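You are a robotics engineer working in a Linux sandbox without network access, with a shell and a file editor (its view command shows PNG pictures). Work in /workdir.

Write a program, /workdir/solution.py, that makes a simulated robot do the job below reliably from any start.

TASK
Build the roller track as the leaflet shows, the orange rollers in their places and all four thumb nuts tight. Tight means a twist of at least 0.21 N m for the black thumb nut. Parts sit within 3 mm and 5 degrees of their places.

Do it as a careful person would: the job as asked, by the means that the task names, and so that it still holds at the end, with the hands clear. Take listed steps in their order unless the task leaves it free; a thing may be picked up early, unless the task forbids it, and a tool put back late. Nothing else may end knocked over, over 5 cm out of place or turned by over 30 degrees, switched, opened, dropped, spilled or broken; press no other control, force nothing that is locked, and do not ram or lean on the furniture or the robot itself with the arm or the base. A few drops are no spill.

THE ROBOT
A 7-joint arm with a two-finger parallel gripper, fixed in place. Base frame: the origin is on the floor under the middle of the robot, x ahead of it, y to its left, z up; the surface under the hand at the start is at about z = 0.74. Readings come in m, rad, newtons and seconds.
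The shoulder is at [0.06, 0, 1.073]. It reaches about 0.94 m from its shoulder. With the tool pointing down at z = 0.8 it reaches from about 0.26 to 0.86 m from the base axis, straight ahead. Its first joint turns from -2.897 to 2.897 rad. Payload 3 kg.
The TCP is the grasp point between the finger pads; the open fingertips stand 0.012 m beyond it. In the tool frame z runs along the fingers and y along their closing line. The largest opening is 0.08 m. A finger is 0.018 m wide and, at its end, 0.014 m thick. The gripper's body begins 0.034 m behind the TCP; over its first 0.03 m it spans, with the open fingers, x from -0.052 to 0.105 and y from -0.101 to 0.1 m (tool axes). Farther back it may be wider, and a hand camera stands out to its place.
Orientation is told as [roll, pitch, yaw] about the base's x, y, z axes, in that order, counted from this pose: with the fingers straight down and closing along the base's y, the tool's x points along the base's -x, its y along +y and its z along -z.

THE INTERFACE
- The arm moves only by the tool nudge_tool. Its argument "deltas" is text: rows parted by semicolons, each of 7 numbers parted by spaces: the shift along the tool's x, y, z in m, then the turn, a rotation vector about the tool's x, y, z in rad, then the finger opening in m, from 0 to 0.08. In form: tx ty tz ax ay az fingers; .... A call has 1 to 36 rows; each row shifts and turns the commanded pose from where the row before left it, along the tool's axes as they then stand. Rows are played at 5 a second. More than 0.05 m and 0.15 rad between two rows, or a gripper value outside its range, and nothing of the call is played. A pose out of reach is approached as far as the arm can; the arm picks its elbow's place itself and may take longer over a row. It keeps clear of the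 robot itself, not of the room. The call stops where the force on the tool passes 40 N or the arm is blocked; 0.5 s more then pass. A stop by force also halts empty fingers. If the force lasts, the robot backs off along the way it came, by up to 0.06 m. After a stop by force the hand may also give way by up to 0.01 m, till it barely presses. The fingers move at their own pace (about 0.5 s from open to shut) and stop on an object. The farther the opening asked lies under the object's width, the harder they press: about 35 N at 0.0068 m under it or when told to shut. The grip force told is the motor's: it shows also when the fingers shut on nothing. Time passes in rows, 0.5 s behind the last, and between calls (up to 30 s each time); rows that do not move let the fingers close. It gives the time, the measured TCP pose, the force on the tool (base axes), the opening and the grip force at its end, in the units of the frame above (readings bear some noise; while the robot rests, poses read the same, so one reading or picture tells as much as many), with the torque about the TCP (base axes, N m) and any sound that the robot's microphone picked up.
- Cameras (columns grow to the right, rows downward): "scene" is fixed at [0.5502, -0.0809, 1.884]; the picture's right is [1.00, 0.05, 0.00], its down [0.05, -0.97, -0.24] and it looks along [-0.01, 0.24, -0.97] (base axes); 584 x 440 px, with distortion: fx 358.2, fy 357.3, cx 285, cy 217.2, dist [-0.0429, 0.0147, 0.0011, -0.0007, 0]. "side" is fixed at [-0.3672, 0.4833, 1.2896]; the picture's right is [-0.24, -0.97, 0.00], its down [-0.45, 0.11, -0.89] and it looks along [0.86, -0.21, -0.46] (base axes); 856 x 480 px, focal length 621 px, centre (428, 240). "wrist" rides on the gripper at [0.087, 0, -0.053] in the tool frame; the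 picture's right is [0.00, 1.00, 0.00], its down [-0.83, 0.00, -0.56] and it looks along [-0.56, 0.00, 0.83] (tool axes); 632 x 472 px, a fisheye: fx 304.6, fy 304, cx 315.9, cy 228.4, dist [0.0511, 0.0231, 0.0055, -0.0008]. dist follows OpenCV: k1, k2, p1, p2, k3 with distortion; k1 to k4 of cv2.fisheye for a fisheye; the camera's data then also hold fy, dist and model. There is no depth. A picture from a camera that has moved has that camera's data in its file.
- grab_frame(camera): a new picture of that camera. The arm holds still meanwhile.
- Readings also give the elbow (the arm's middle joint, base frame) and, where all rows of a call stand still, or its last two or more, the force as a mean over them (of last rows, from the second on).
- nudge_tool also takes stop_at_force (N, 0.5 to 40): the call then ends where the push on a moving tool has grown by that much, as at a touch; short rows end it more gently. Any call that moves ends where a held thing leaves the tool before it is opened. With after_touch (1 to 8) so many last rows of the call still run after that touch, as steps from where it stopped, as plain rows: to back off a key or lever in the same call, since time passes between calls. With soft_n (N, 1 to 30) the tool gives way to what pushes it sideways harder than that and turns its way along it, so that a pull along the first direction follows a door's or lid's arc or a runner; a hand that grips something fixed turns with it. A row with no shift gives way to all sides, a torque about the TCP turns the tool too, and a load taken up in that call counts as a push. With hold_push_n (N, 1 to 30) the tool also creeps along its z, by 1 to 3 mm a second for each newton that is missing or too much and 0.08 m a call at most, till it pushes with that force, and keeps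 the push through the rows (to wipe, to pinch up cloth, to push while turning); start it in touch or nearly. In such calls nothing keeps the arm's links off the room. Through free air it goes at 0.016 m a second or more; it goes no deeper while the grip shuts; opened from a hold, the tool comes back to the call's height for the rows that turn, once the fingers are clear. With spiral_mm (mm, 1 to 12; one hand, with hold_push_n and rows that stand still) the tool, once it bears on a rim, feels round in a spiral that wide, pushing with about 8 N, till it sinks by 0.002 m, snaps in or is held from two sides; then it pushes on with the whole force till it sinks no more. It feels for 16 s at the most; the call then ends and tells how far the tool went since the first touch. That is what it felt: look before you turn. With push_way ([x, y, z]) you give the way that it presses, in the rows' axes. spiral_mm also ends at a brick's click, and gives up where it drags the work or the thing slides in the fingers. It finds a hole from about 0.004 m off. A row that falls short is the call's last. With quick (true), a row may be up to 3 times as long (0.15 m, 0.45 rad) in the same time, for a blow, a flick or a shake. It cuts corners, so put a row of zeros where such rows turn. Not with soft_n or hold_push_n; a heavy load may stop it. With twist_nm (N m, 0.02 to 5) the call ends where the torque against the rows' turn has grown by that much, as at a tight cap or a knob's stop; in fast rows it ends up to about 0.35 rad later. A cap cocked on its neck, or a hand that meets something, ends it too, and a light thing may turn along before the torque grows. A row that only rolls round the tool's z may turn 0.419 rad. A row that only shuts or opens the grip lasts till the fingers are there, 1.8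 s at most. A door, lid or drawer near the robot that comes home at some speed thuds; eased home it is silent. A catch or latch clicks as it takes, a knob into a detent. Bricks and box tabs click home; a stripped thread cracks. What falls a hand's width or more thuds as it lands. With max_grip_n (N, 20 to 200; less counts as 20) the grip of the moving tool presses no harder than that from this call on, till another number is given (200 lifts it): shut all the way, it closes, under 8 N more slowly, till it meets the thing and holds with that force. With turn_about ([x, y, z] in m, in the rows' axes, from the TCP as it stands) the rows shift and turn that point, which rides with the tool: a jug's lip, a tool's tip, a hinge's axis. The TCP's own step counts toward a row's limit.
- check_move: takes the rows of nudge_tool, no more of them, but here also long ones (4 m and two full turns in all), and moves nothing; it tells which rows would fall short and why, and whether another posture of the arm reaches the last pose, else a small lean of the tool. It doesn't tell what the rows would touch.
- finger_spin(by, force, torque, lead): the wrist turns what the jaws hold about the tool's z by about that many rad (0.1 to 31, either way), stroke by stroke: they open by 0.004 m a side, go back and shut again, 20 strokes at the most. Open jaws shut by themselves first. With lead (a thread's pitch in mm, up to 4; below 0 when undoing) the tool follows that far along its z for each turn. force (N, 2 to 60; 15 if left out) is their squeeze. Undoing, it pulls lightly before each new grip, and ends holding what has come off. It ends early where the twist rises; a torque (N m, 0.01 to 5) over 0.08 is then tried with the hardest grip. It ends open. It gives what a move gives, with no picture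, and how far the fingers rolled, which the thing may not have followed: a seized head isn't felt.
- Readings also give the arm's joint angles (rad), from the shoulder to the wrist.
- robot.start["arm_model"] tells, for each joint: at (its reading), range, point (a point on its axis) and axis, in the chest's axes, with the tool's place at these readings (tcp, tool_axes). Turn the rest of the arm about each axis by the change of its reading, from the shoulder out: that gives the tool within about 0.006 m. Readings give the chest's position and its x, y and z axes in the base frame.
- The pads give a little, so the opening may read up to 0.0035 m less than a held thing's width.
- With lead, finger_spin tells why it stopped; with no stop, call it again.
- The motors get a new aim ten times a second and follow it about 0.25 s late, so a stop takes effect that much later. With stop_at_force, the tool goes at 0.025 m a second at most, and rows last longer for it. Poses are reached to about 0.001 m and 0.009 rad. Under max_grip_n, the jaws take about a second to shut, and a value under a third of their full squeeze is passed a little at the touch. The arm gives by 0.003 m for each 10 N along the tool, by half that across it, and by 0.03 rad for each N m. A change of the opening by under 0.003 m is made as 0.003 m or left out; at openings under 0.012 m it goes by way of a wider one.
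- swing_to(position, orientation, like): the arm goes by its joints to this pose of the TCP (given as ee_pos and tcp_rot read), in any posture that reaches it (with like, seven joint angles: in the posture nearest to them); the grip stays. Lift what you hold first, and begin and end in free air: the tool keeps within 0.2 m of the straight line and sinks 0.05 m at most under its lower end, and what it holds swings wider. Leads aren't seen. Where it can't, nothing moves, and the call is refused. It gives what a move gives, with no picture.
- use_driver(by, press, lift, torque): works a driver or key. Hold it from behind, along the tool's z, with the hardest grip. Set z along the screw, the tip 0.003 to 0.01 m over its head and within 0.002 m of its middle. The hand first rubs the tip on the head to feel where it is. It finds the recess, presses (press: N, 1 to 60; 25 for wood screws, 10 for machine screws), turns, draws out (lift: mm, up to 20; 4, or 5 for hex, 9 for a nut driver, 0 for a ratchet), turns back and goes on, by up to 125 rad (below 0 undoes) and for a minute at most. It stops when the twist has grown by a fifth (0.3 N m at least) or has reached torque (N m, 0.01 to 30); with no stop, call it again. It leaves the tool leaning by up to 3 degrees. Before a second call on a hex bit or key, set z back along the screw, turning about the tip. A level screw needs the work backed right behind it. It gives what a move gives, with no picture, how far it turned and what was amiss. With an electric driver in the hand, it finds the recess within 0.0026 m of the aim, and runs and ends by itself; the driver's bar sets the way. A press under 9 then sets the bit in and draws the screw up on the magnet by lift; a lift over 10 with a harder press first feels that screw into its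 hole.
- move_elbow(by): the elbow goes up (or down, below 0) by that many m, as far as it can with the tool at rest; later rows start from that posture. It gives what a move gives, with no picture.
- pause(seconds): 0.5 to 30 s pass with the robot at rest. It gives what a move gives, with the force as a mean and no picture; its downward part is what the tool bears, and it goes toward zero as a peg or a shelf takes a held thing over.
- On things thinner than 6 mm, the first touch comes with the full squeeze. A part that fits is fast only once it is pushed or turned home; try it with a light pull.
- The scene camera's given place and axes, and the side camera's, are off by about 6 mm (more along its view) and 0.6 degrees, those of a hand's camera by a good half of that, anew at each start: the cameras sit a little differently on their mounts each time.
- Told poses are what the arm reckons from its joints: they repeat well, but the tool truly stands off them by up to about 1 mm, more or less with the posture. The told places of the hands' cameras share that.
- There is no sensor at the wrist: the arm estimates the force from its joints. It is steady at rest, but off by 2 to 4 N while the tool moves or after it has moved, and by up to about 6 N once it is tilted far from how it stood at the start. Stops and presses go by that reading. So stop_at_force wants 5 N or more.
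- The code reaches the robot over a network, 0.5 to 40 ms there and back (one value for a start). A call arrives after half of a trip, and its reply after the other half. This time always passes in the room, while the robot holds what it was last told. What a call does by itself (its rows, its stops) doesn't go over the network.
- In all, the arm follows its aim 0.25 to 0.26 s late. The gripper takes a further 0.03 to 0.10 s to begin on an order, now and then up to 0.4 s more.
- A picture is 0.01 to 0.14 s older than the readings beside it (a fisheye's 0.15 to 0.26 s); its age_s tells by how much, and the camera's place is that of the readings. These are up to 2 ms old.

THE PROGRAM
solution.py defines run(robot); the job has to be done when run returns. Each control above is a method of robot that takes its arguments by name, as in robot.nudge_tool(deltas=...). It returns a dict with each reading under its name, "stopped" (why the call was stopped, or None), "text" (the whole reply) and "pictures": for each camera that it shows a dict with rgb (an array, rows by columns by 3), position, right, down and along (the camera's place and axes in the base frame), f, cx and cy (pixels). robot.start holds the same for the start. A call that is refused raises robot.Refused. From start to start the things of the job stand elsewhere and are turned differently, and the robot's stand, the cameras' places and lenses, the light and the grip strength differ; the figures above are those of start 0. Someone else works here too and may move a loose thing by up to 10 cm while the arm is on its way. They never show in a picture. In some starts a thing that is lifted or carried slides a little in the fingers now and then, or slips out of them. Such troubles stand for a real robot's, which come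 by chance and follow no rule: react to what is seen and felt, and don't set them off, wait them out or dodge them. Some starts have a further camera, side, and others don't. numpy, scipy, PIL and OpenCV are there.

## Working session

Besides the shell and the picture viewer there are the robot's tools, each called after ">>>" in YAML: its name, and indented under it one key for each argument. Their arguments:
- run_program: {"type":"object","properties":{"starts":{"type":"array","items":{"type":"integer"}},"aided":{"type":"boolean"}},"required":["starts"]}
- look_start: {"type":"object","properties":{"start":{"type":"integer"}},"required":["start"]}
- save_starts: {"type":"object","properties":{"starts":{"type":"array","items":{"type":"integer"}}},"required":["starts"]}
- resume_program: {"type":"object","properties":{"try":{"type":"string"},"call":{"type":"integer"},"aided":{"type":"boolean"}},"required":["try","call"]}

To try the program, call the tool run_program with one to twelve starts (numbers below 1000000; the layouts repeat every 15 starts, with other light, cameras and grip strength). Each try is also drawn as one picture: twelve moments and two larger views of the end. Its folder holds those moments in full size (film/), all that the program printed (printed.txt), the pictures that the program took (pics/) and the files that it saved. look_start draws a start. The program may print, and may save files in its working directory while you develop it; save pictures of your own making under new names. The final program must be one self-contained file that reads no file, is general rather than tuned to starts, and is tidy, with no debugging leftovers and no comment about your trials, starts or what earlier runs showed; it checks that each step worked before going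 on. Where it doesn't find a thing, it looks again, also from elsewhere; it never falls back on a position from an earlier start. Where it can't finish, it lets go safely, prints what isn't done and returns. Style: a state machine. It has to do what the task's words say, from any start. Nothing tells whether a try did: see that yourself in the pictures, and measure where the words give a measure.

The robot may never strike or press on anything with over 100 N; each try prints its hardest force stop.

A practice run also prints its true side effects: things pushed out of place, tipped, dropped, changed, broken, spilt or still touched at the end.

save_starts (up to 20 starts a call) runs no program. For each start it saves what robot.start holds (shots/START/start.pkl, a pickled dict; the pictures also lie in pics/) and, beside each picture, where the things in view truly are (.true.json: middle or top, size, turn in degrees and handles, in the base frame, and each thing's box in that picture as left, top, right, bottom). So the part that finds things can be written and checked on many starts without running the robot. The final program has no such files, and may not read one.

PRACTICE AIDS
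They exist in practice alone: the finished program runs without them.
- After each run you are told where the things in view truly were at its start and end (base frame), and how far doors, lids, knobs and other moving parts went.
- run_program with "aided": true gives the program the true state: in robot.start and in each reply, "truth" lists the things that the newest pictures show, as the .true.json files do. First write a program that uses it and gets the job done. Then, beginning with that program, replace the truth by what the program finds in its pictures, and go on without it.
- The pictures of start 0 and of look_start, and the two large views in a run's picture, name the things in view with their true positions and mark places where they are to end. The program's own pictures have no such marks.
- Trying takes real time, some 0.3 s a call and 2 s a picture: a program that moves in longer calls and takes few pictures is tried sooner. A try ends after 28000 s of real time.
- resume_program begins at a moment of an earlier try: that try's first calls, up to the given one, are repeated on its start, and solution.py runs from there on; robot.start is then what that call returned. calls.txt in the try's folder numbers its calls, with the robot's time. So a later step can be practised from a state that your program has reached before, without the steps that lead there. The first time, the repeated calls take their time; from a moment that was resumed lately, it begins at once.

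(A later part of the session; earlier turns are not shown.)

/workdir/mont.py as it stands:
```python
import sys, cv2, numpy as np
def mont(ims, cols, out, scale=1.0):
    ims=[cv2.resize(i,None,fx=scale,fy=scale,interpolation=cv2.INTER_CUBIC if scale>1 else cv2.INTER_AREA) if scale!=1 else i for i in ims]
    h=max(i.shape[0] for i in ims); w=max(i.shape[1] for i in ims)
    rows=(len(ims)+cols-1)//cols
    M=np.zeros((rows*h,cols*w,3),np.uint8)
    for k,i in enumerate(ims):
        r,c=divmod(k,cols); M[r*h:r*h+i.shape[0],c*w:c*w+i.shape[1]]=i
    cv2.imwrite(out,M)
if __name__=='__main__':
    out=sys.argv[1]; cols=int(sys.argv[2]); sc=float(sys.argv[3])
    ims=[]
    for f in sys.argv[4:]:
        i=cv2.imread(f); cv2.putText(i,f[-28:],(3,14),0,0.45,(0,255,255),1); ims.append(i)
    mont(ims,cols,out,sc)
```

View /workdir/v/a.png

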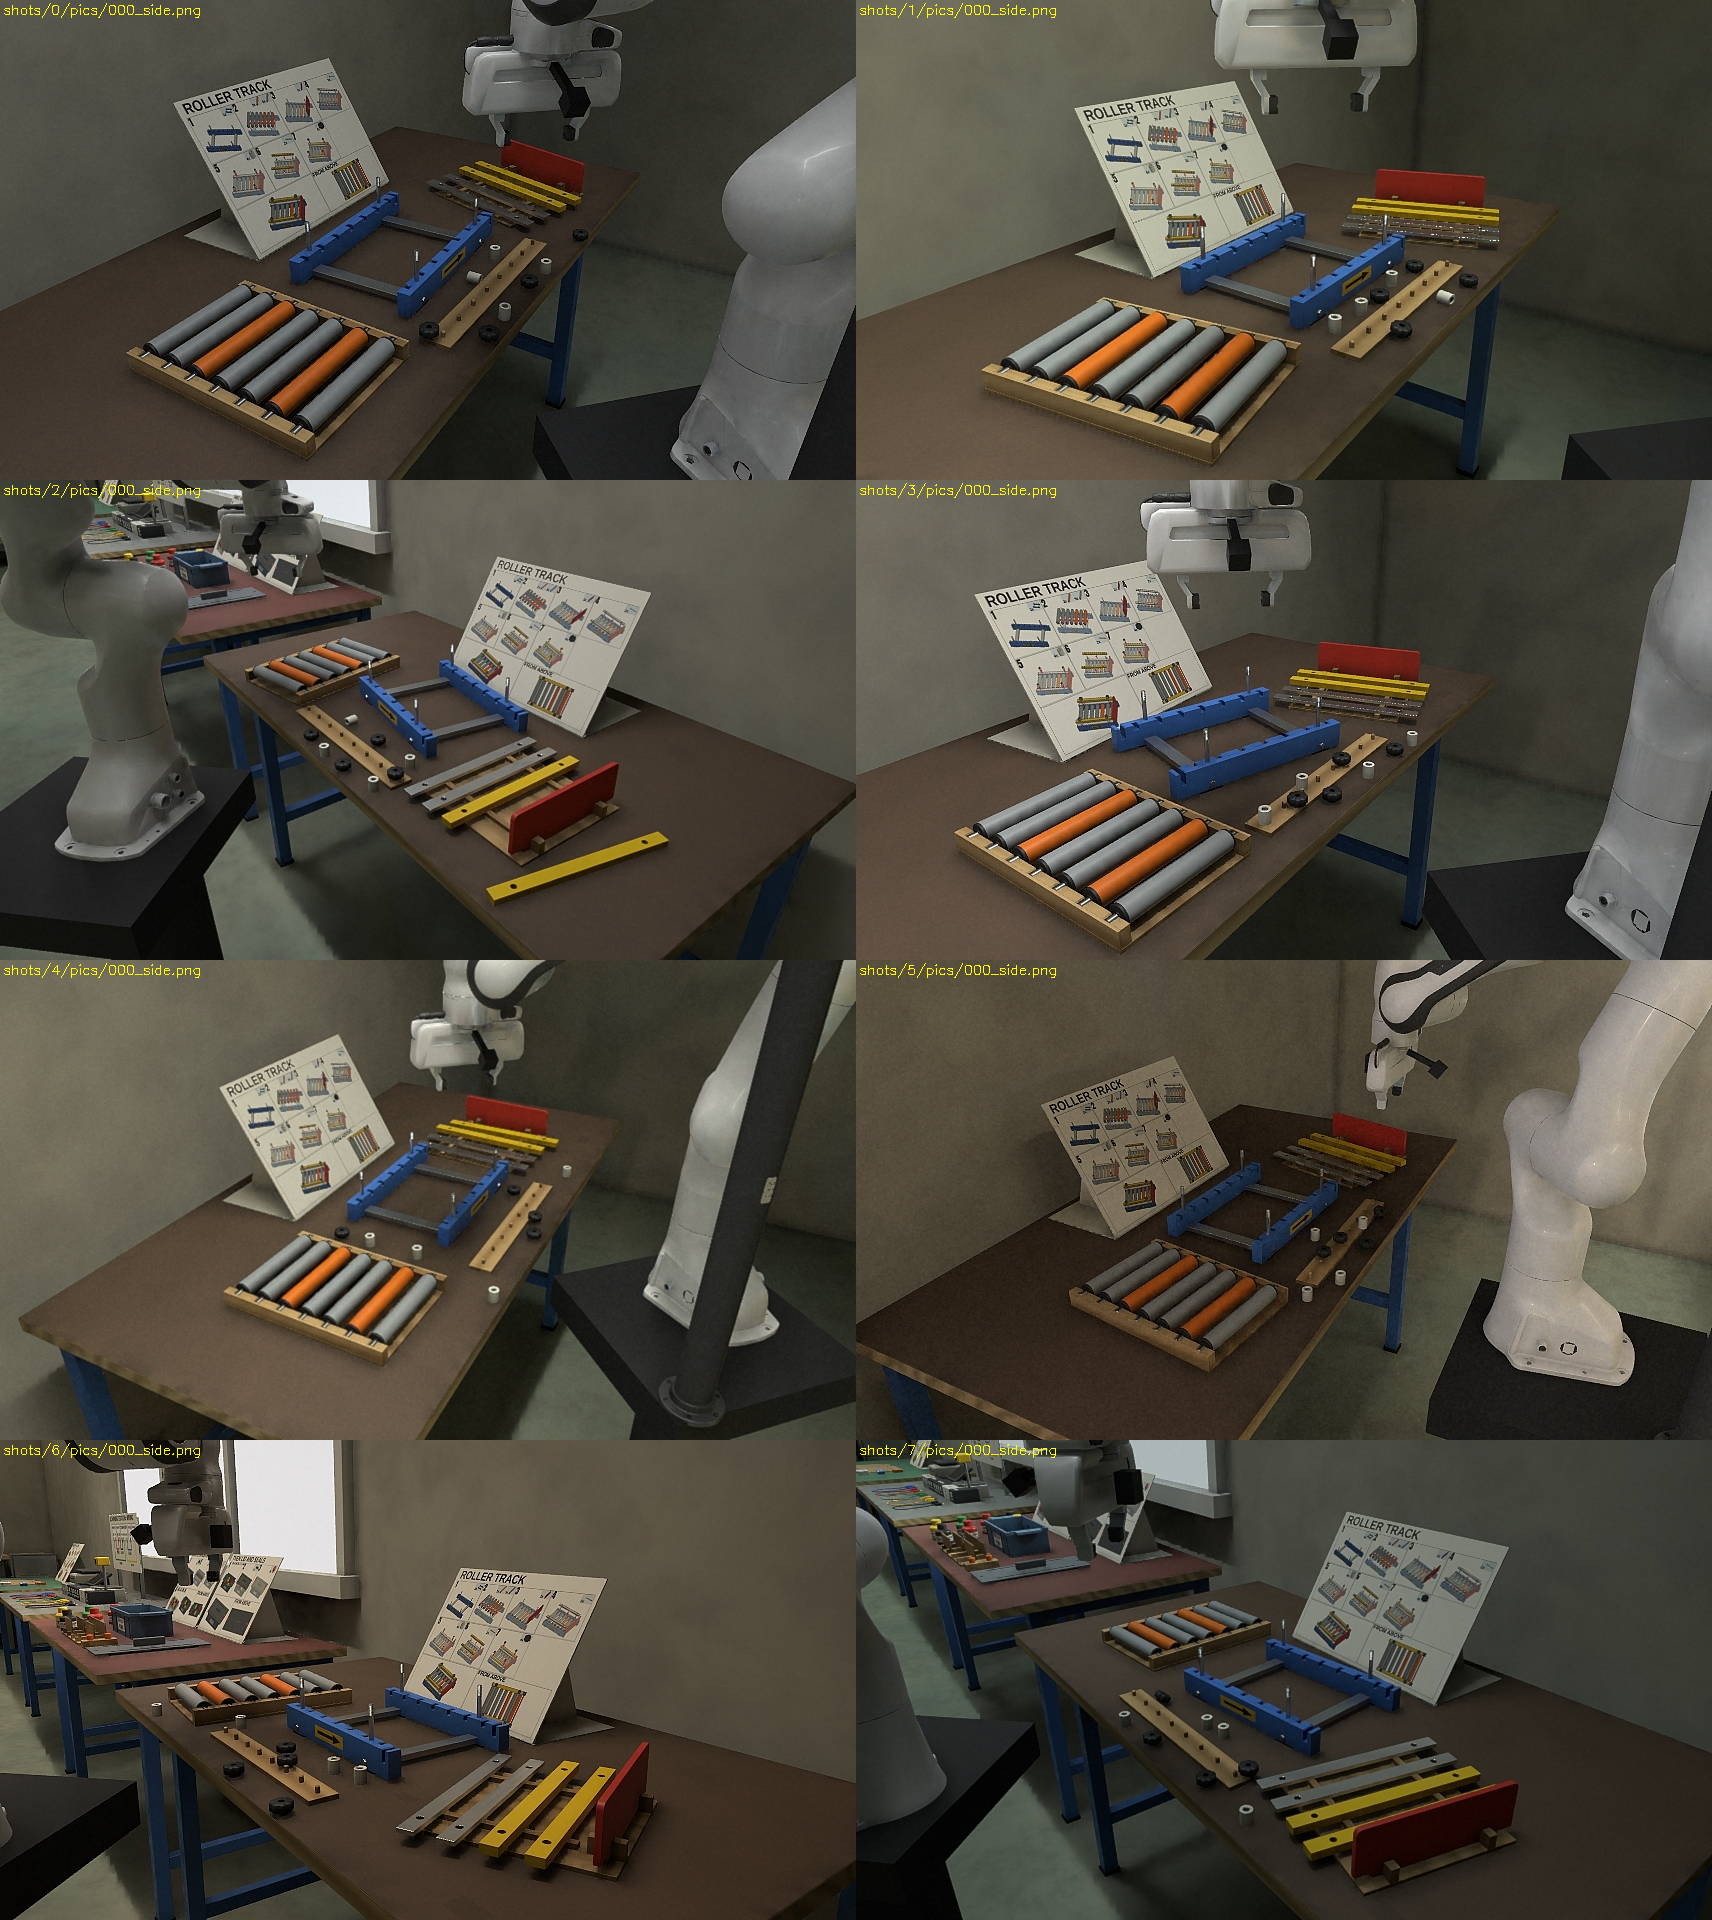

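View /workdir/v/b.png

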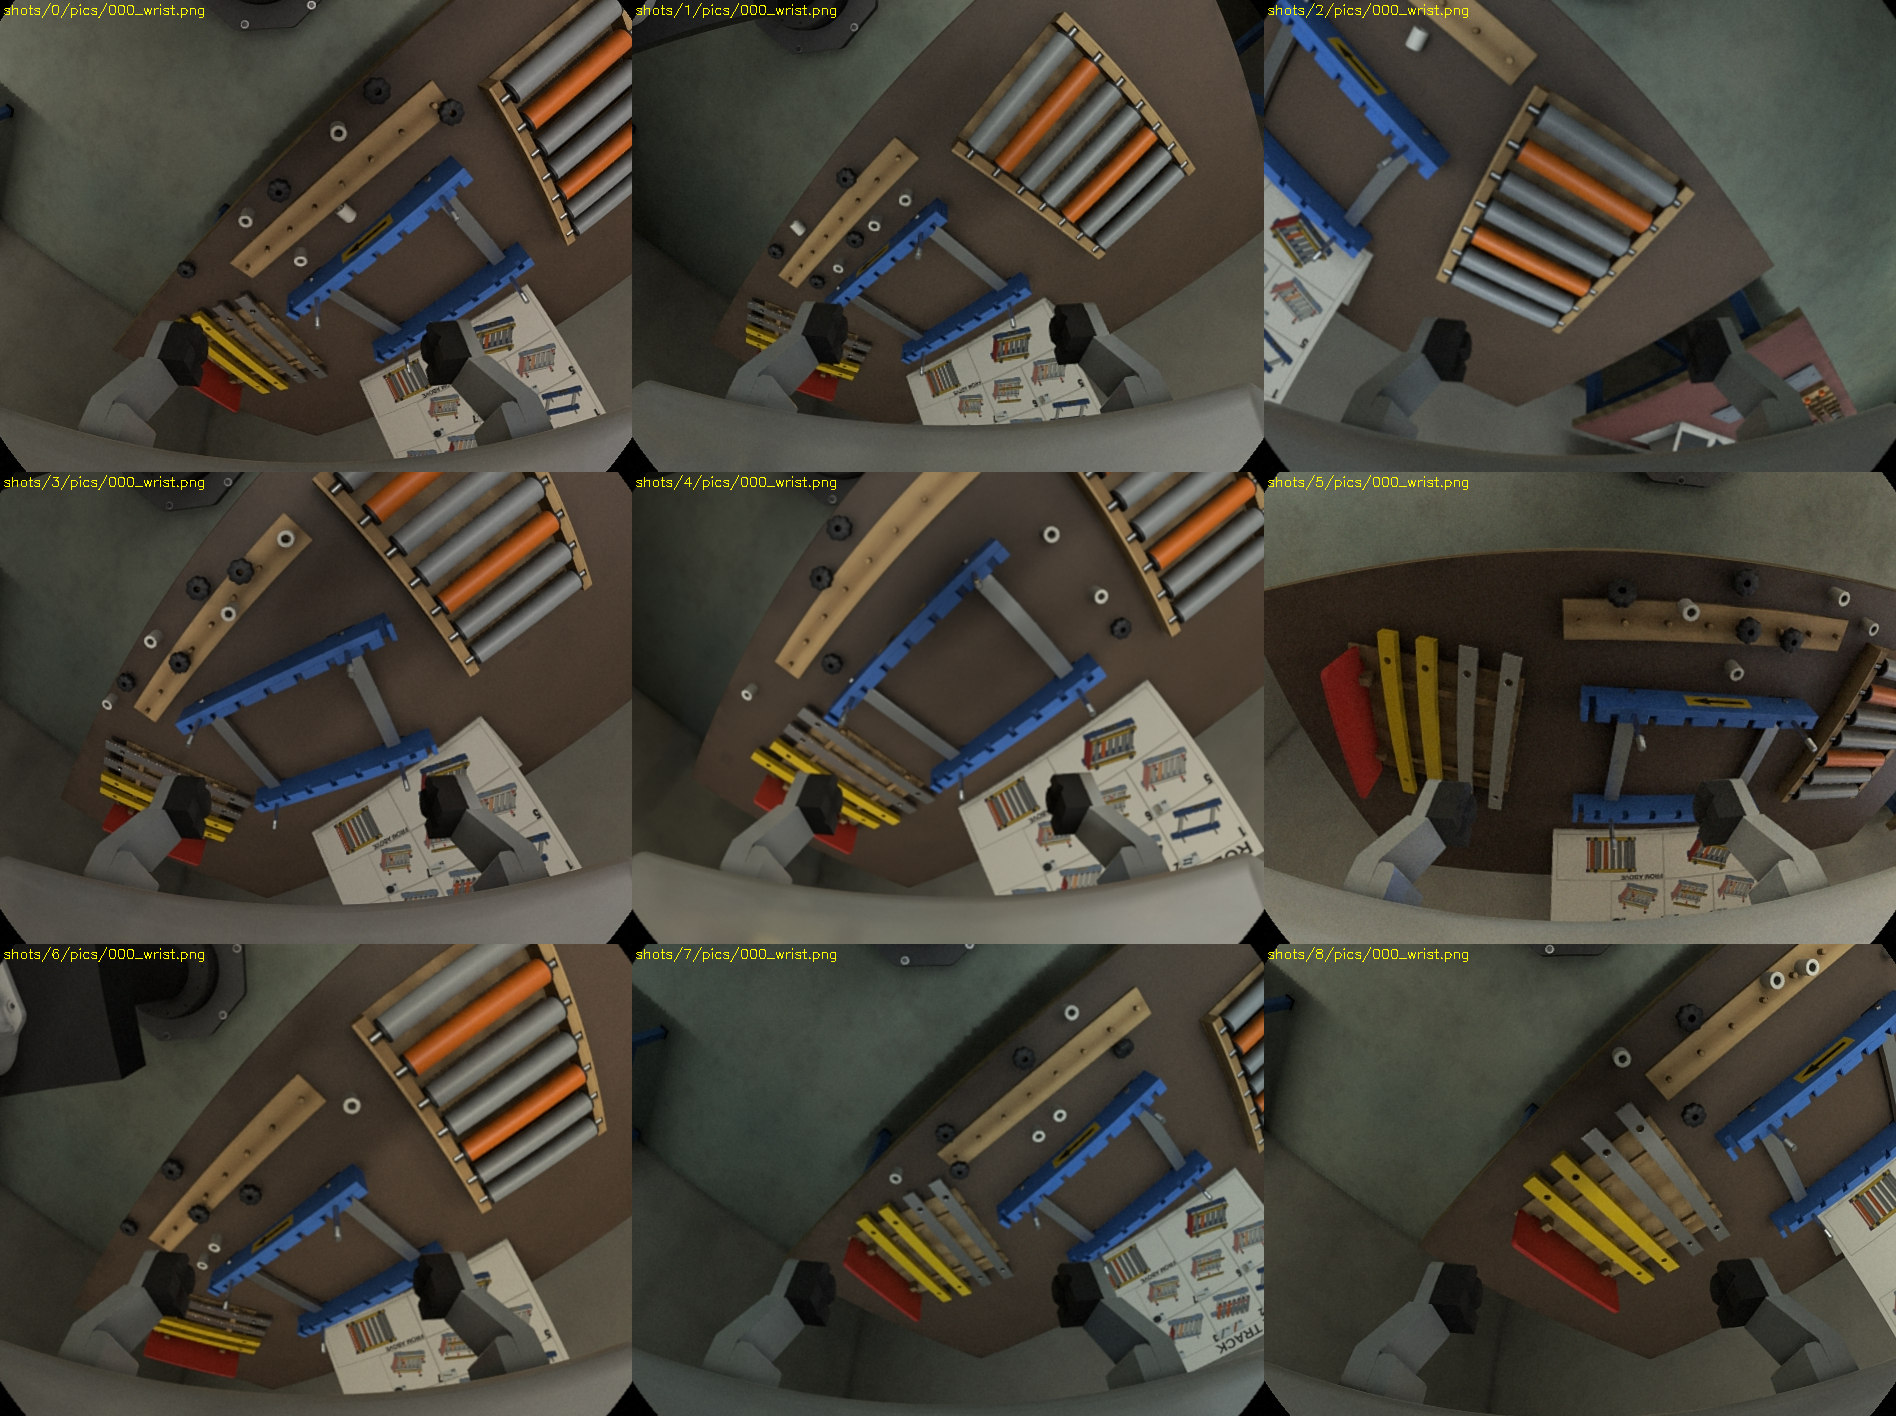

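```bash
cd /workdir; cat > geo.py <<'E'
import numpy as np, cv2, json
from scipy.spatial.transform import Rotation as Rot
R0=np.diag([-1.,1.,-1.])
def rot_of(rpy): return Rot.from_euler('xyz',rpy).as_matrix()@R0
def rpy_of(R): return Rot.from_matrix(R@R0).as_euler('xyz')
class Cam:
    def __init__(s,d):
        s.p=np.array(d['position'],float); s.R=np.array([d['right'],d['down'],d['along']],float)
        u,_,v=np.linalg.svd(s.R); s.R=u@v
        s.fx=d['f']; s.fy=d.get('fy',d['f']); s.cx=d['cx']; s.cy=d['cy']
        s.dist=np.array(d.get('dist',[0]*5),float); s.fish=d.get('model')=='fisheye'
        s.K=np.array([[s.fx,0,s.cx],[0,s.fy,s.cy],[0,0,1.]])
    def proj(s,P):
        P=np.asarray(P,float); Q=(P-s.p)@s.R.T; x,y,z=Q[...,0],Q[...,1],Q[...,2]
        if s.fish:
            r=np.hypot(x,y)+1e-12; t=np.arctan2(r,z); t2=t*t; k=s.dist
            td=t*(1+t2*(k[0]+t2*(k[1]+t2*(k[2]+t2*k[3])))); a,b=x*td/r,y*td/r
        else:
            a,b=x/z,y/z; r2=a*a+b*b; k=s.dist; g=1+r2*(k[0]+r2*(k[1]+r2*k[4]))
            a,b=a*g+2*k[2]*a*b+k[3]*(r2+2*a*a),b*g+k[2]*(r2+2*b*b)+2*k[3]*a*b
        return np.stack([s.fx*a+s.cx,s.fy*b+s.cy],-1)
    def ray(s,uv):
        uv=np.asarray(uv,float).reshape(-1,1,2)
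        n=(cv2.fisheye.undistortPoints(uv,s.K,s.dist) if s.fish else cv2.undistortPoints(uv,s.K,s.dist)).reshape(-1,2)
        d=np.c_[n,np.ones(len(n))]@s.R
        return d/np.linalg.norm(d,axis=1,keepdims=True)
    def on_z(s,uv,z):
        d=s.ray(uv); return s.p+d*((z-s.p[2])/d[:,2])[:,None]
def load(path):
    return Cam(json.load(open(path.replace('.png','.json')))),cv2.imread(path)
def tri(cams,uvs):
    A=np.zeros((3,3));b=np.zeros(3)
    for c,uv in zip(cams,uvs):
        d=c.ray(uv)[0];M=np.eye(3)-np.outer(d,d);A+=M;b+=M@c.p
    return np.linalg.solve(A,b)
E
python3 -c "
from geo import *
import pickle
a,_=load('shots/0/pics/000_scene.png');b,_=load('shots/0/pics/000_side.png')
for p,q in [((372,46),(174,101)),((486,146),(329,58)),((432,205),(389,181)),((327,121),(259,259))]: print(tri([a,b],[p,q]))
for s in range(15):
    d=pickle.load(open(f'shots/{s}/start.pkl','rb'))
    R=rot_of(d['tcp_rot']);w=d['pictures']['wrist'];c=Cam(w)
    print(s,np.round(R.T@(c.p-d['ee_pos']),4),np.round(R.T@c.R[2],3),np.round(R.T@c.R[0],3),w['f'],w['fy'],w['cx'],w['cy'],w.get('model'),w['rgb'].shape,d['pictures']['scene']['position'],d['pictures']['scene']['f'],d['pictures']['scene']['rgb'].shape)
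"
```

```text
[0.7641686  0.65502356 1.00659091]
[1.07017754 0.35837355 1.00538332]
[1.02348296 0.25339965 0.72357538]
[0.66492521 0.55029346 0.73723883]
0 [ 0.0866 -0.0006 -0.0532] [-0.563 -0.001  0.826] [-0.     1.     0.001] 304.6 304.0 315.9 228.4 fisheye (472, 632, 3) [ 0.5502 -0.0809  1.884 ] 358.2 (440, 584, 3)
1 [ 0.0864  0.0006 -0.0529] [-0.562  0.     0.827] [-0.001  1.    -0.001] 304.6 304.0 315.9 228.4 fisheye (472, 632, 3) [0.5068 0.0602 1.881 ] 503.4 (440, 584, 3)
2 [ 0.087  -0.0004 -0.0531] [-0.562 -0.001  0.827] [0.    1.    0.001] 304.6 304.0 315.9 228.4 fisheye (472, 632, 3) [ 8.0000e-04 -2.1700e-01  1.8945e+00] 481.7 (440, 584, 3)
3 [ 0.0867  0.0004 -0.0532] [-0.563 -0.     0.826] [0.001 1.    0.001] 304.6 304.0 315.9 228.4 fisheye (472, 632, 3) [0.1582 0.1469 2.2026] 576.9 (440, 584, 3)
4 [ 0.0858 -0.0006 -0.0531] [-0.562 -0.     0.827] [-0.002  1.    -0.001] 304.6 304.0 315.9 228.4 fisheye (472, 632, 3) [0.7049 0.5496 1.8059] 451.9 (440, 584, 3)
5 [ 0.0865 -0.0005 -0.0535] [-0.563 -0.001  0.827] [-0.     1.     0.001] 304.6 304.0 315.9 228.4 fisheye (472, 632, 3) [0.2955 0.0255 1.8455] 426.6 (440, 584, 3)
6 [ 0.0864 -0.0003 -0.0532] [-0.561 -0.     0.828] [-0.001  1.    -0.   ] 304.6 304.0 315.9 228.4 fisheye (472, 632, 3) [0.1962 0.3013 1.9017] 472.9 (440, 584, 3)
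7 [ 0.0873  0.     -0.0532] [-0.562  0.001  0.827] [ 0.  1. -0.] 304.6 304.0 315.9 228.4 fisheye (472, 632, 3) [0.1539 0.3868 1.8641] 398.9 (440, 584, 3)
8 [ 0.0865  0.0001 -0.0531] [-0.564 -0.     0.826] [-0.  1.  0.] 304.6 304.0 315.9 228.4 fisheye (472, 632, 3) [0.0392 0.2343 1.84  ] 455.6 (440, 584, 3)
9 [ 0.0865  0.0001 -0.0533] [-0.564  0.     0.826] [-0.     1.    -0.001] 304.6 304.0 315.9 228.4 fisheye (472, 632, 3) [0.1291 0.059  2.2474] 576.9 (440, 584, 3)
10 [ 0.0867  0.0003 -0.0533] [-0.563  0.001  0.826] [0.002 1.    0.001] 304.6 304.0 315.9 228.4 fisheye (472, 632, 3) [0.2222 0.1214 1.8478] 463.5 (440, 584, 3)
11 [ 0.0864  0.0004 -0.0533] [-0.562 -0.001  0.827] [-0.001  1.     0.001] 304.6 304.0 315.9 228.4 fisheye (472, 632, 3) [0.2541 0.164  1.8792] 455.8 (440, 584, 3)
12 [ 0.0863  0.0004 -0.0534] [-0.563 -0.001  0.827] [-0.     1.     0.001] 304.6 304.0 315.9 228.4 fisheye (472, 632, 3) [ 0.1832 -0.0533  2.2172] 576.9 (440, 584, 3)
13 [ 0.0868  0.0005 -0.0531] [-0.564 -0.001  0.826] [-0.     1.     0.001] 304.6 304.0 315.9 228.4 fisheye (472, 632, 3) [ 0.2499 -0.0571  1.8505] 473.6 (440, 584, 3)
14 [ 0.0863 -0.0005 -0.0535] [-0.562  0.002  0.827] [ 0.001  1.    -0.001] 304.6 304.0 315.9 228.4 fisheye (472, 632, 3) [0.6742 0.3842 2.2113] 576.9 (440, 584, 3)
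```

```bash
cd /workdir; cat > arm0.py <<'E'
class Arm:
    def __init__(s,robot):
        s.r=robot; s.take(robot.start); s.g=0.08
    def take(s,o):
        s.o=o; s.p=np.array(o['ee_pos']); s.R=rot_of(o['tcp_rot']); return o
    def rows(s,p,R,g,step=0.045,rs=0.14,p0=None,Ra=None):
        p0=s.p if p0 is None else p0; Ra=s.R if Ra is None else Ra
        rv=Rot.from_matrix(Ra.T@R).as_rotvec(); d=p-p0
        n=max(1,int(np.ceil(np.linalg.norm(d)/step)),int(np.ceil(np.linalg.norm(rv)/rs)))
        out=[];Rk=Ra
        for k in range(n):
            out.append(list(Rk.T@d/n)+list(rv/n)+[g]); Rk=Rk@Rot.from_rotvec(rv/n).as_matrix()
        return out
    def play(s,rows,**k):
        for i in range(0,len(rows),36):
            o=s.take(s.r.nudge_tool(deltas='; '.join(' '.join('%.5f'%v for v in r) for r in rows[i:i+36]),**k))
        return o
    def go(s,p,R=None,g=None,step=0.045,**k):
        R=s.R if R is None else R
        if g is not None: s.g=g
        p=np.array(p,float)
        o=s.play(s.rows(p,R,s.g,step),**k)
        print('go',np.round(p,4),'err',np.round((s.p-p)*1e3,1),np.round(Rot.from_matrix(s.R@R.T).as_rotvec(),3),o['stopped'],o['force'],o['width'],o['joint angles'],list(o.get('pictures',{})))
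        return o
    def look(s,cam='wrist'):
        o=s.r.grab_frame(camera=cam); return o
def down(yaw,pitch=0.0):
    return Rot.from_euler('z',yaw).as_matrix()@Rot.from_euler('y',pitch).as_matrix()@R0
E
cat > ex1.py <<'E'
def run(robot):
    import os
    print(os.getcwd(),os.listdir('.'))
    a=Arm(robot)
    yaw=np.radians(46)
    n=np.array([np.cos(yaw),np.sin(yaw),0]); l=np.array([-n[1],n[0],0])
    c=np.array([0.88,0.455,0.87])
    o=a.go([0.55,0.2,1.0],down(yaw))
    print(o['text']); print(o.keys())
    o=a.look(); print(o['text']); print(o.keys())
    def campose(target,dist,pitch,side=0):
        R=down(yaw,pitch); al=R@np.array([-0.563,0,0.826]); return target-al*dist-R@np.array([0.0866,0,-0.0532]),R
    for t,d in [(c,0.33),(c+l*0.1+[0,0,0.06]+n*0.03,0.2),(c-l*0.1+[0,0,0.06]+n*0.03,0.2)]:
        p,R=campose(t,d,-0.2)
        a.go(p,R); a.look()
    for t,d in [(c-l*0.1-[0,0,0.03]-n*0.015,0.22),(c+l*0.1-[0,0,0.03]-n*0.015,0.22)]:
        p,R=campose(t,d,-0.2)
        a.go(p,R); a.look()
    f=np.array([0.593,0.303,0.78])
    a.go(f+[0,0,0.2]-n*0.05,down(yaw,0.3)); a.look()
    a.go(f+[0,0,0.15]-n*0.1,down(yaw,0.3)); a.look()
    a.go(f+[0,0,0.1]-n*0.1,down(yaw,0.)); a.look()
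    a.go(f+[0,0,0.1]-n*0.1-l*0.1,down(yaw,0.)); a.look()
    a.go(f+[0,0,0.1]-n*0.2,down(yaw,0.)); a.look()
    a.go(f+[0,0,0.12]-n*0.1-l*0.28,down(yaw,0.2)); a.look()
    a.go(f+[0,0,0.12]-n*0.1+l*0.3,down(yaw,0.2)); a.look()
    a.look('scene')
E
cat geo.py arm0.py ex1.py > solution.py
```

```text
(no output)
```

>>> run_program:
  starts: [0]
  aided: true

```text
start 0: the program ran to its end; ended at 21 s after 27 calls; force stops 0; side effects: none; picture: runs/003_start0/film.png
truly, at the start (base frame, m): track frame middle [0.593, 0.303, 0.789], turned -42.0 degrees; grey track roller middle [0.248, 0.436, 0.766], turned 46.0 degrees; grey track roller middle [0.31, 0.499, 0.766], turned 46.0 degrees; grey track roller middle [0.341, 0.53, 0.766], turned 46.0 degrees; grey track roller middle [0.402, 0.593, 0.766], turned 46.0 degrees; orange brake roller middle [0.279, 0.468, 0.766], turned 46.0 degrees; grey track roller middle [0.433, 0.625, 0.766], turned 46.0 degrees; orange brake roller middle [0.372, 0.562, 0.766], turned 46.0 degrees; axle keeper middle [0.757, 0.104, 0.757], turned 28.0 degrees; yellow guide rail middle [0.804, 0.016, 0.76], turned 28.0 degrees; axle keeper middle [0.781, 0.06, 0.757], turned 28.0 degrees; yellow guide rail middle [0.828, -0.028, 0.76], turned 28.0 degrees; red end stop middle [0.852, -0.075, 0.784], turned 28.0 degrees; white spacer middle [0.483, 0.067, 0.751], turned -81.0 degrees; white spacer middle [0.479, 0.196, 0.749], turned -43.0 degrees; white spacer middle [0.55, 0.136, 0.751], turned 137.0 degrees
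truly, at the end (base frame, m): track frame middle [0.593, 0.303, 0.789], turned -42.0 degrees; grey track roller middle [0.248, 0.436, 0.766], turned 46.0 degrees; grey track roller middle [0.31, 0.499, 0.766], turned 46.0 degrees; grey track roller middle [0.341, 0.53, 0.766], turned 46.0 degrees; grey track roller middle [0.402, 0.593, 0.766], turned 46.0 degrees; orange brake roller middle [0.279, 0.468, 0.766], turned 46.0 degrees; grey track roller middle [0.433, 0.625, 0.766], turned 46.0 degrees; orange brake roller middle [0.372, 0.562, 0.766], turned 46.0 degrees; axle keeper middle [0.757, 0.104, 0.757], turned 28.0 degrees; yellow guide rail middle [0.804, 0.016, 0.76], turned 28.0 degrees; axle keeper middle [0.781, 0.06, 0.757], turned 28.0 degrees; yellow guide rail middle [0.828, -0.028, 0.76], turned 28.0 degrees; red end stop middle [0.852, -0.075, 0.784], turned 28.0 degrees; white spacer middle [0.483, 0.067, 0.751], turned -81.0 degrees; white spacer middle [0.479, 0.196, 0.749], turned -43.0 degrees; white spacer middle [0.55, 0.136, 0.751], turned 137.0 degrees
.0, -0.6, -0.5]
wrist_torque: [0.12, -0.21, -0.04]
width: 0.0799
grasp_force: 0.0
joint angles: [0.508, 0.03, -0.122, 2.225, 0.002, 0.887, -0.419]
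elbow: [0.145, 0.0359, 1.386]
joints allow a turn about the tool's z of: [2.443, -3.142]
chest position: [0.0002, 0.0001, 1.0729]
chest axes: [[1.0, 0.0, 0.0], [0.0, 1.0, 0.0], [0.0, 0.0, 1.0]]
dict_keys(['stopped', 'text', 'time_s', 'ee_pos', 'tcp_rot', 'force', 'wrist_torque', 'width', 'grasp_force', 'joint angles', 'elbow', "joints allow a turn about the tool's z of", 'chest position', 'chest axes', 'truth', 'pictures'])
taken
dict_keys(['stopped', 'text', 'taken', 'truth', 'pictures'])
go [0.7822 0.3537 1.0653] err [-0.2 -0.8  1.6] [ 0.001 -0.001  0.   ] None [0.1, -0.2, 0.8] 0.0799 [0.466, 0.815, -0.051, 0.909, 0.115, 1.232, -0.396] []
go [0.7957 0.5117 1.0346] err [ -10.4 -119.3   23.1] [ 0.001 -0.001  0.002] None [0.0, -0.9, -1.1] 0.0799 [0.49, 1.112, -0.037, 0.401, 0.099, 1.436, -0.332] []
go [0.9396 0.3728 1.0346] err [-153.9   19.2   22.7] [ 0.001 -0.001  0.002] None [0.0, -1.2, -0.6] 0.0799 [0.49, 1.072, -0.037, 0.475, 0.099, 1.403, -0.335] []
go [0.8984 0.3301 0.9586] err [-110.9   59.8   96.6] [ 0.003 -0.003  0.   ] None [-1.1, -1.2, -1.0] 0.0799 [0.487, 1.077, -0.037, 0.473, 0.099, 1.4, -0.339] []
go [0.7545 0.469  0.9586] err [0.6 0.1 0. ] [ 0.001 -0.001  0.   ] None [-1.0, -0.1, 0.0] 0.0799 [0.581, 1.101, 0.009, 0.677, 0.038, 1.168, -0.229] []
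go [0.5583 0.267  0.98  ] err [-1.4  0.4  0.2] [ 0.001 -0.003  0.001] None [-0.1, 0.4, 0.8] 0.0799 [0.559, 0.305, -0.042, 1.861, -0.075, 1.262, -0.253] []
go [0.5235 0.2311 0.93  ] err [-0.   0.6 -0.2] [-0.     0.007 -0.   ] None [-0.2, -1.0, 0.6] 0.0799 [0.539, 0.251, -0.049, 2.082, -0.086, 1.101, -0.265] []
go [0.5235 0.2311 0.88  ] err [0.4 0.1 1. ] [-0.003 -0.     0.   ] None [-0.3, -1.2, 1.6] 0.0799 [0.494, 0.223, -0.03, 2.335, 0.007, 0.585, -0.344] []
go [0.5955 0.1616 0.88  ] err [-0.2 -0.1 -0.8] [-0.001  0.004  0.002] None [-0.8, 0.2, 0.4] 0.0799 [0.365, 0.321, -0.072, 2.187, 0.037, 0.639, -0.536] []
go [0.4541 0.1591 0.88  ] err [-1.   0.1 -0.5] [ 0.004 -0.011 -0.005] None [-0.2, -0.9, 0.4] 0.0799 [0.419, 0.005, -0.035, 2.66, 0.0, 0.466, -0.414] []
go [0.7249 0.0366 0.9   ] err [ 1.1 -1.1 -1.7] [-0.003  0.006  0.001] None [-0.7, -1.0, 0.9] 0.0799 [0.23, 0.646, -0.176, 1.573, -0.033, 1.087, -0.707] []
go [0.3077 0.4395 0.9   ] err [2.3 1.  0.8] [ 0.004 -0.001 -0.002] None [-0.2, -0.2, 0.6] 0.0799 [0.829, 0.227, 0.215, 2.224, 0.002, 0.885, 0.241] []
```

```bash
cd /workdir; ls runs/003_start0 runs/003_start0/*/; head -20 runs/003_start0/printed.txt; cat runs/003_start0/calls.txt | head -10
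```

```text
runs/003_start0:
calls.txt
film
film.png
pics
printed.txt
solution.py

runs/003_start0/film/:
00_0s.png
01_0s.png
02_5s.png
03_5s.png
04_11s.png
05_11s.png
06_17s.png
07_17s.png
08_21s.png
09_21s.png
10_21s.png
11_21s.png

runs/003_start0/pics/:
000_scene.json
000_scene.png
000_side.json
000_side.png
000_wrist.json
000_wrist.png
002_wrist.json
002_wrist.png
004_wrist.json
004_wrist.png
007_wrist.json
007_wrist.png
009_wrist.json
009_wrist.png
011_wrist.json
011_wrist.png
013_wrist.json
013_wrist.png
015_wrist.json
015_wrist.png
018_wrist.json
018_wrist.png
020_wrist.json
020_wrist.png
022_wrist.json
022_wrist.png
024_wrist.json
024_wrist.png
027_wrist.json
027_wrist.png
029_wrist.json
029_wrist.png
030_scene.json
030_scene.png
/workdir/runs/003_start0 ['.link', 'solution.py', 'printed.txt', 'pics']
go [0.55 0.2  1.  ] err [ 0.3 -0.7  0.1] [-0.003 -0.     0.002] None [-1.0, -0.6, -0.5] 0.0799 [0.508, 0.03, -0.122, 2.225, 0.002, 0.887, -0.419] []
time_s: 2.0
ee_pos: [0.5503, 0.1993, 1.0001]
tcp_rot: [-0.002, 0.002, 0.805]
force: [-1.0, -0.6, -0.5]
wrist_torque: [0.12, -0.21, -0.04]
width: 0.0799
grasp_force: 0.0
joint angles: [0.508, 0.03, -0.122, 2.225, 0.002, 0.887, -0.419]
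elbow: [0.145, 0.0359, 1.386]
joints allow a turn about the tool's z of: [2.443, -3.142]
chest position: [0.0002, 0.0001, 1.0729]
chest axes: [[1.0, 0.0, 0.0], [0.0, 1.0, 0.0], [0.0, 0.0, 1.0]]
dict_keys(['stopped', 'text', 'time_s', 'ee_pos', 'tcp_rot', 'force', 'wrist_torque', 'width', 'grasp_force', 'joint angles', 'elbow', "joints allow a turn about the tool's z of", 'chest position', 'chest axes', 'truth', 'pictures'])
taken
dict_keys(['stopped', 'text', 'taken', 'truth', 'pictures'])
go [0.7822 0.3537 1.0653] err [-0.2 -0.8  1.6] [ 0.001 -0.001  0.   ] None [0.1, -0.2, 0.8] 0.0799 [0.466, 0.815, -0.051, 0.909, 0.115, 1.232, -0.396] []
go [0.7957 0.5117 1.0346] err [ -10.4 -119.3   23.1] [ 0.001 -0.001  0.002] None [0.0, -0.9, -1.1] 0.0799 [0.49, 1.112, -0.037, 0.401, 0.099, 1.436, -0.332] []
go [0.9396 0.3728 1.0346] err [-153.9   19.2   22.7] [ 0.001 -0.001  0.002] None [0.0, -1.2, -0.6] 0.0799 [0.49, 1.072, -0.037, 0.475, 0.099, 1.403, -0.335] []
1 2.0 s nudge_tool
2 2.0 s grab_frame
3 3.9 s nudge_tool
4 4.0 s grab_frame
5 5.3 s nudge_tool
6 5.3 s grab_frame
7 6.0 s nudge_tool
8 6.0 s grab_frame
9 6.8 s nudge_tool
10 6.8 s grab_frame
```

View /workdir/runs/003_start0/film.png

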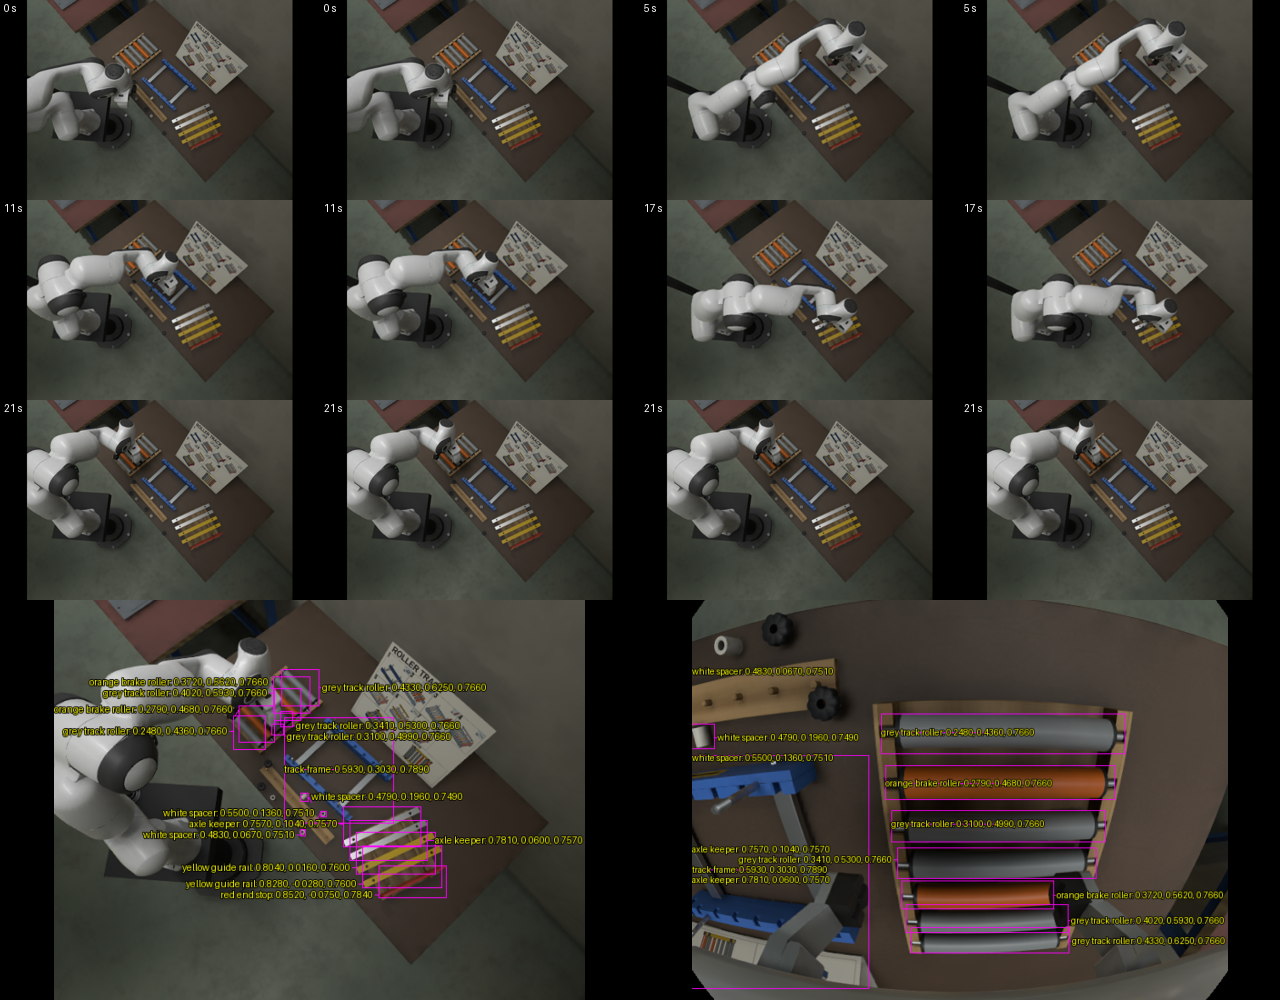

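```bash
cd /workdir; cat > leaf.py <<'E'
from geo import *
import sys
TL=np.array([0.7641686,0.65502356,1.00659091]);TR=np.array([1.07017754,0.35837355,1.00538332]);BL=np.array([0.66492521,0.55029346,0.73723883])
ims=[]
for n in ['004','007','013']:
    c,im=load(f'runs/003_start0/pics/{n}_wrist.png')
    u,v=np.meshgrid(np.linspace(-.05,1.05,1500),np.linspace(-.05,1.1,1100))
    P=TL+u[...,None]*(TR-TL)+v[...,None]*(BL-TL)
    m=c.proj(P).astype(np.float32)
    o=cv2.remap(im,m[...,0],m[...,1],cv2.INTER_LANCZOS4)
    cv2.imwrite(f'v/leaf{n}.png',np.clip(o*1.4,0,255))
E
python3 leaf.py; python3 mont.py v/a.png 3 1 runs/003_start0/pics/0{02,04,07,13,15,18,20,22,24,27,29}_wrist.png
```

```text
[ WARN:0@3.179] global loadsave.cpp:1063 imwrite_ Unsupported depth image for selected encoder is fallbacked to CV_8U.
```

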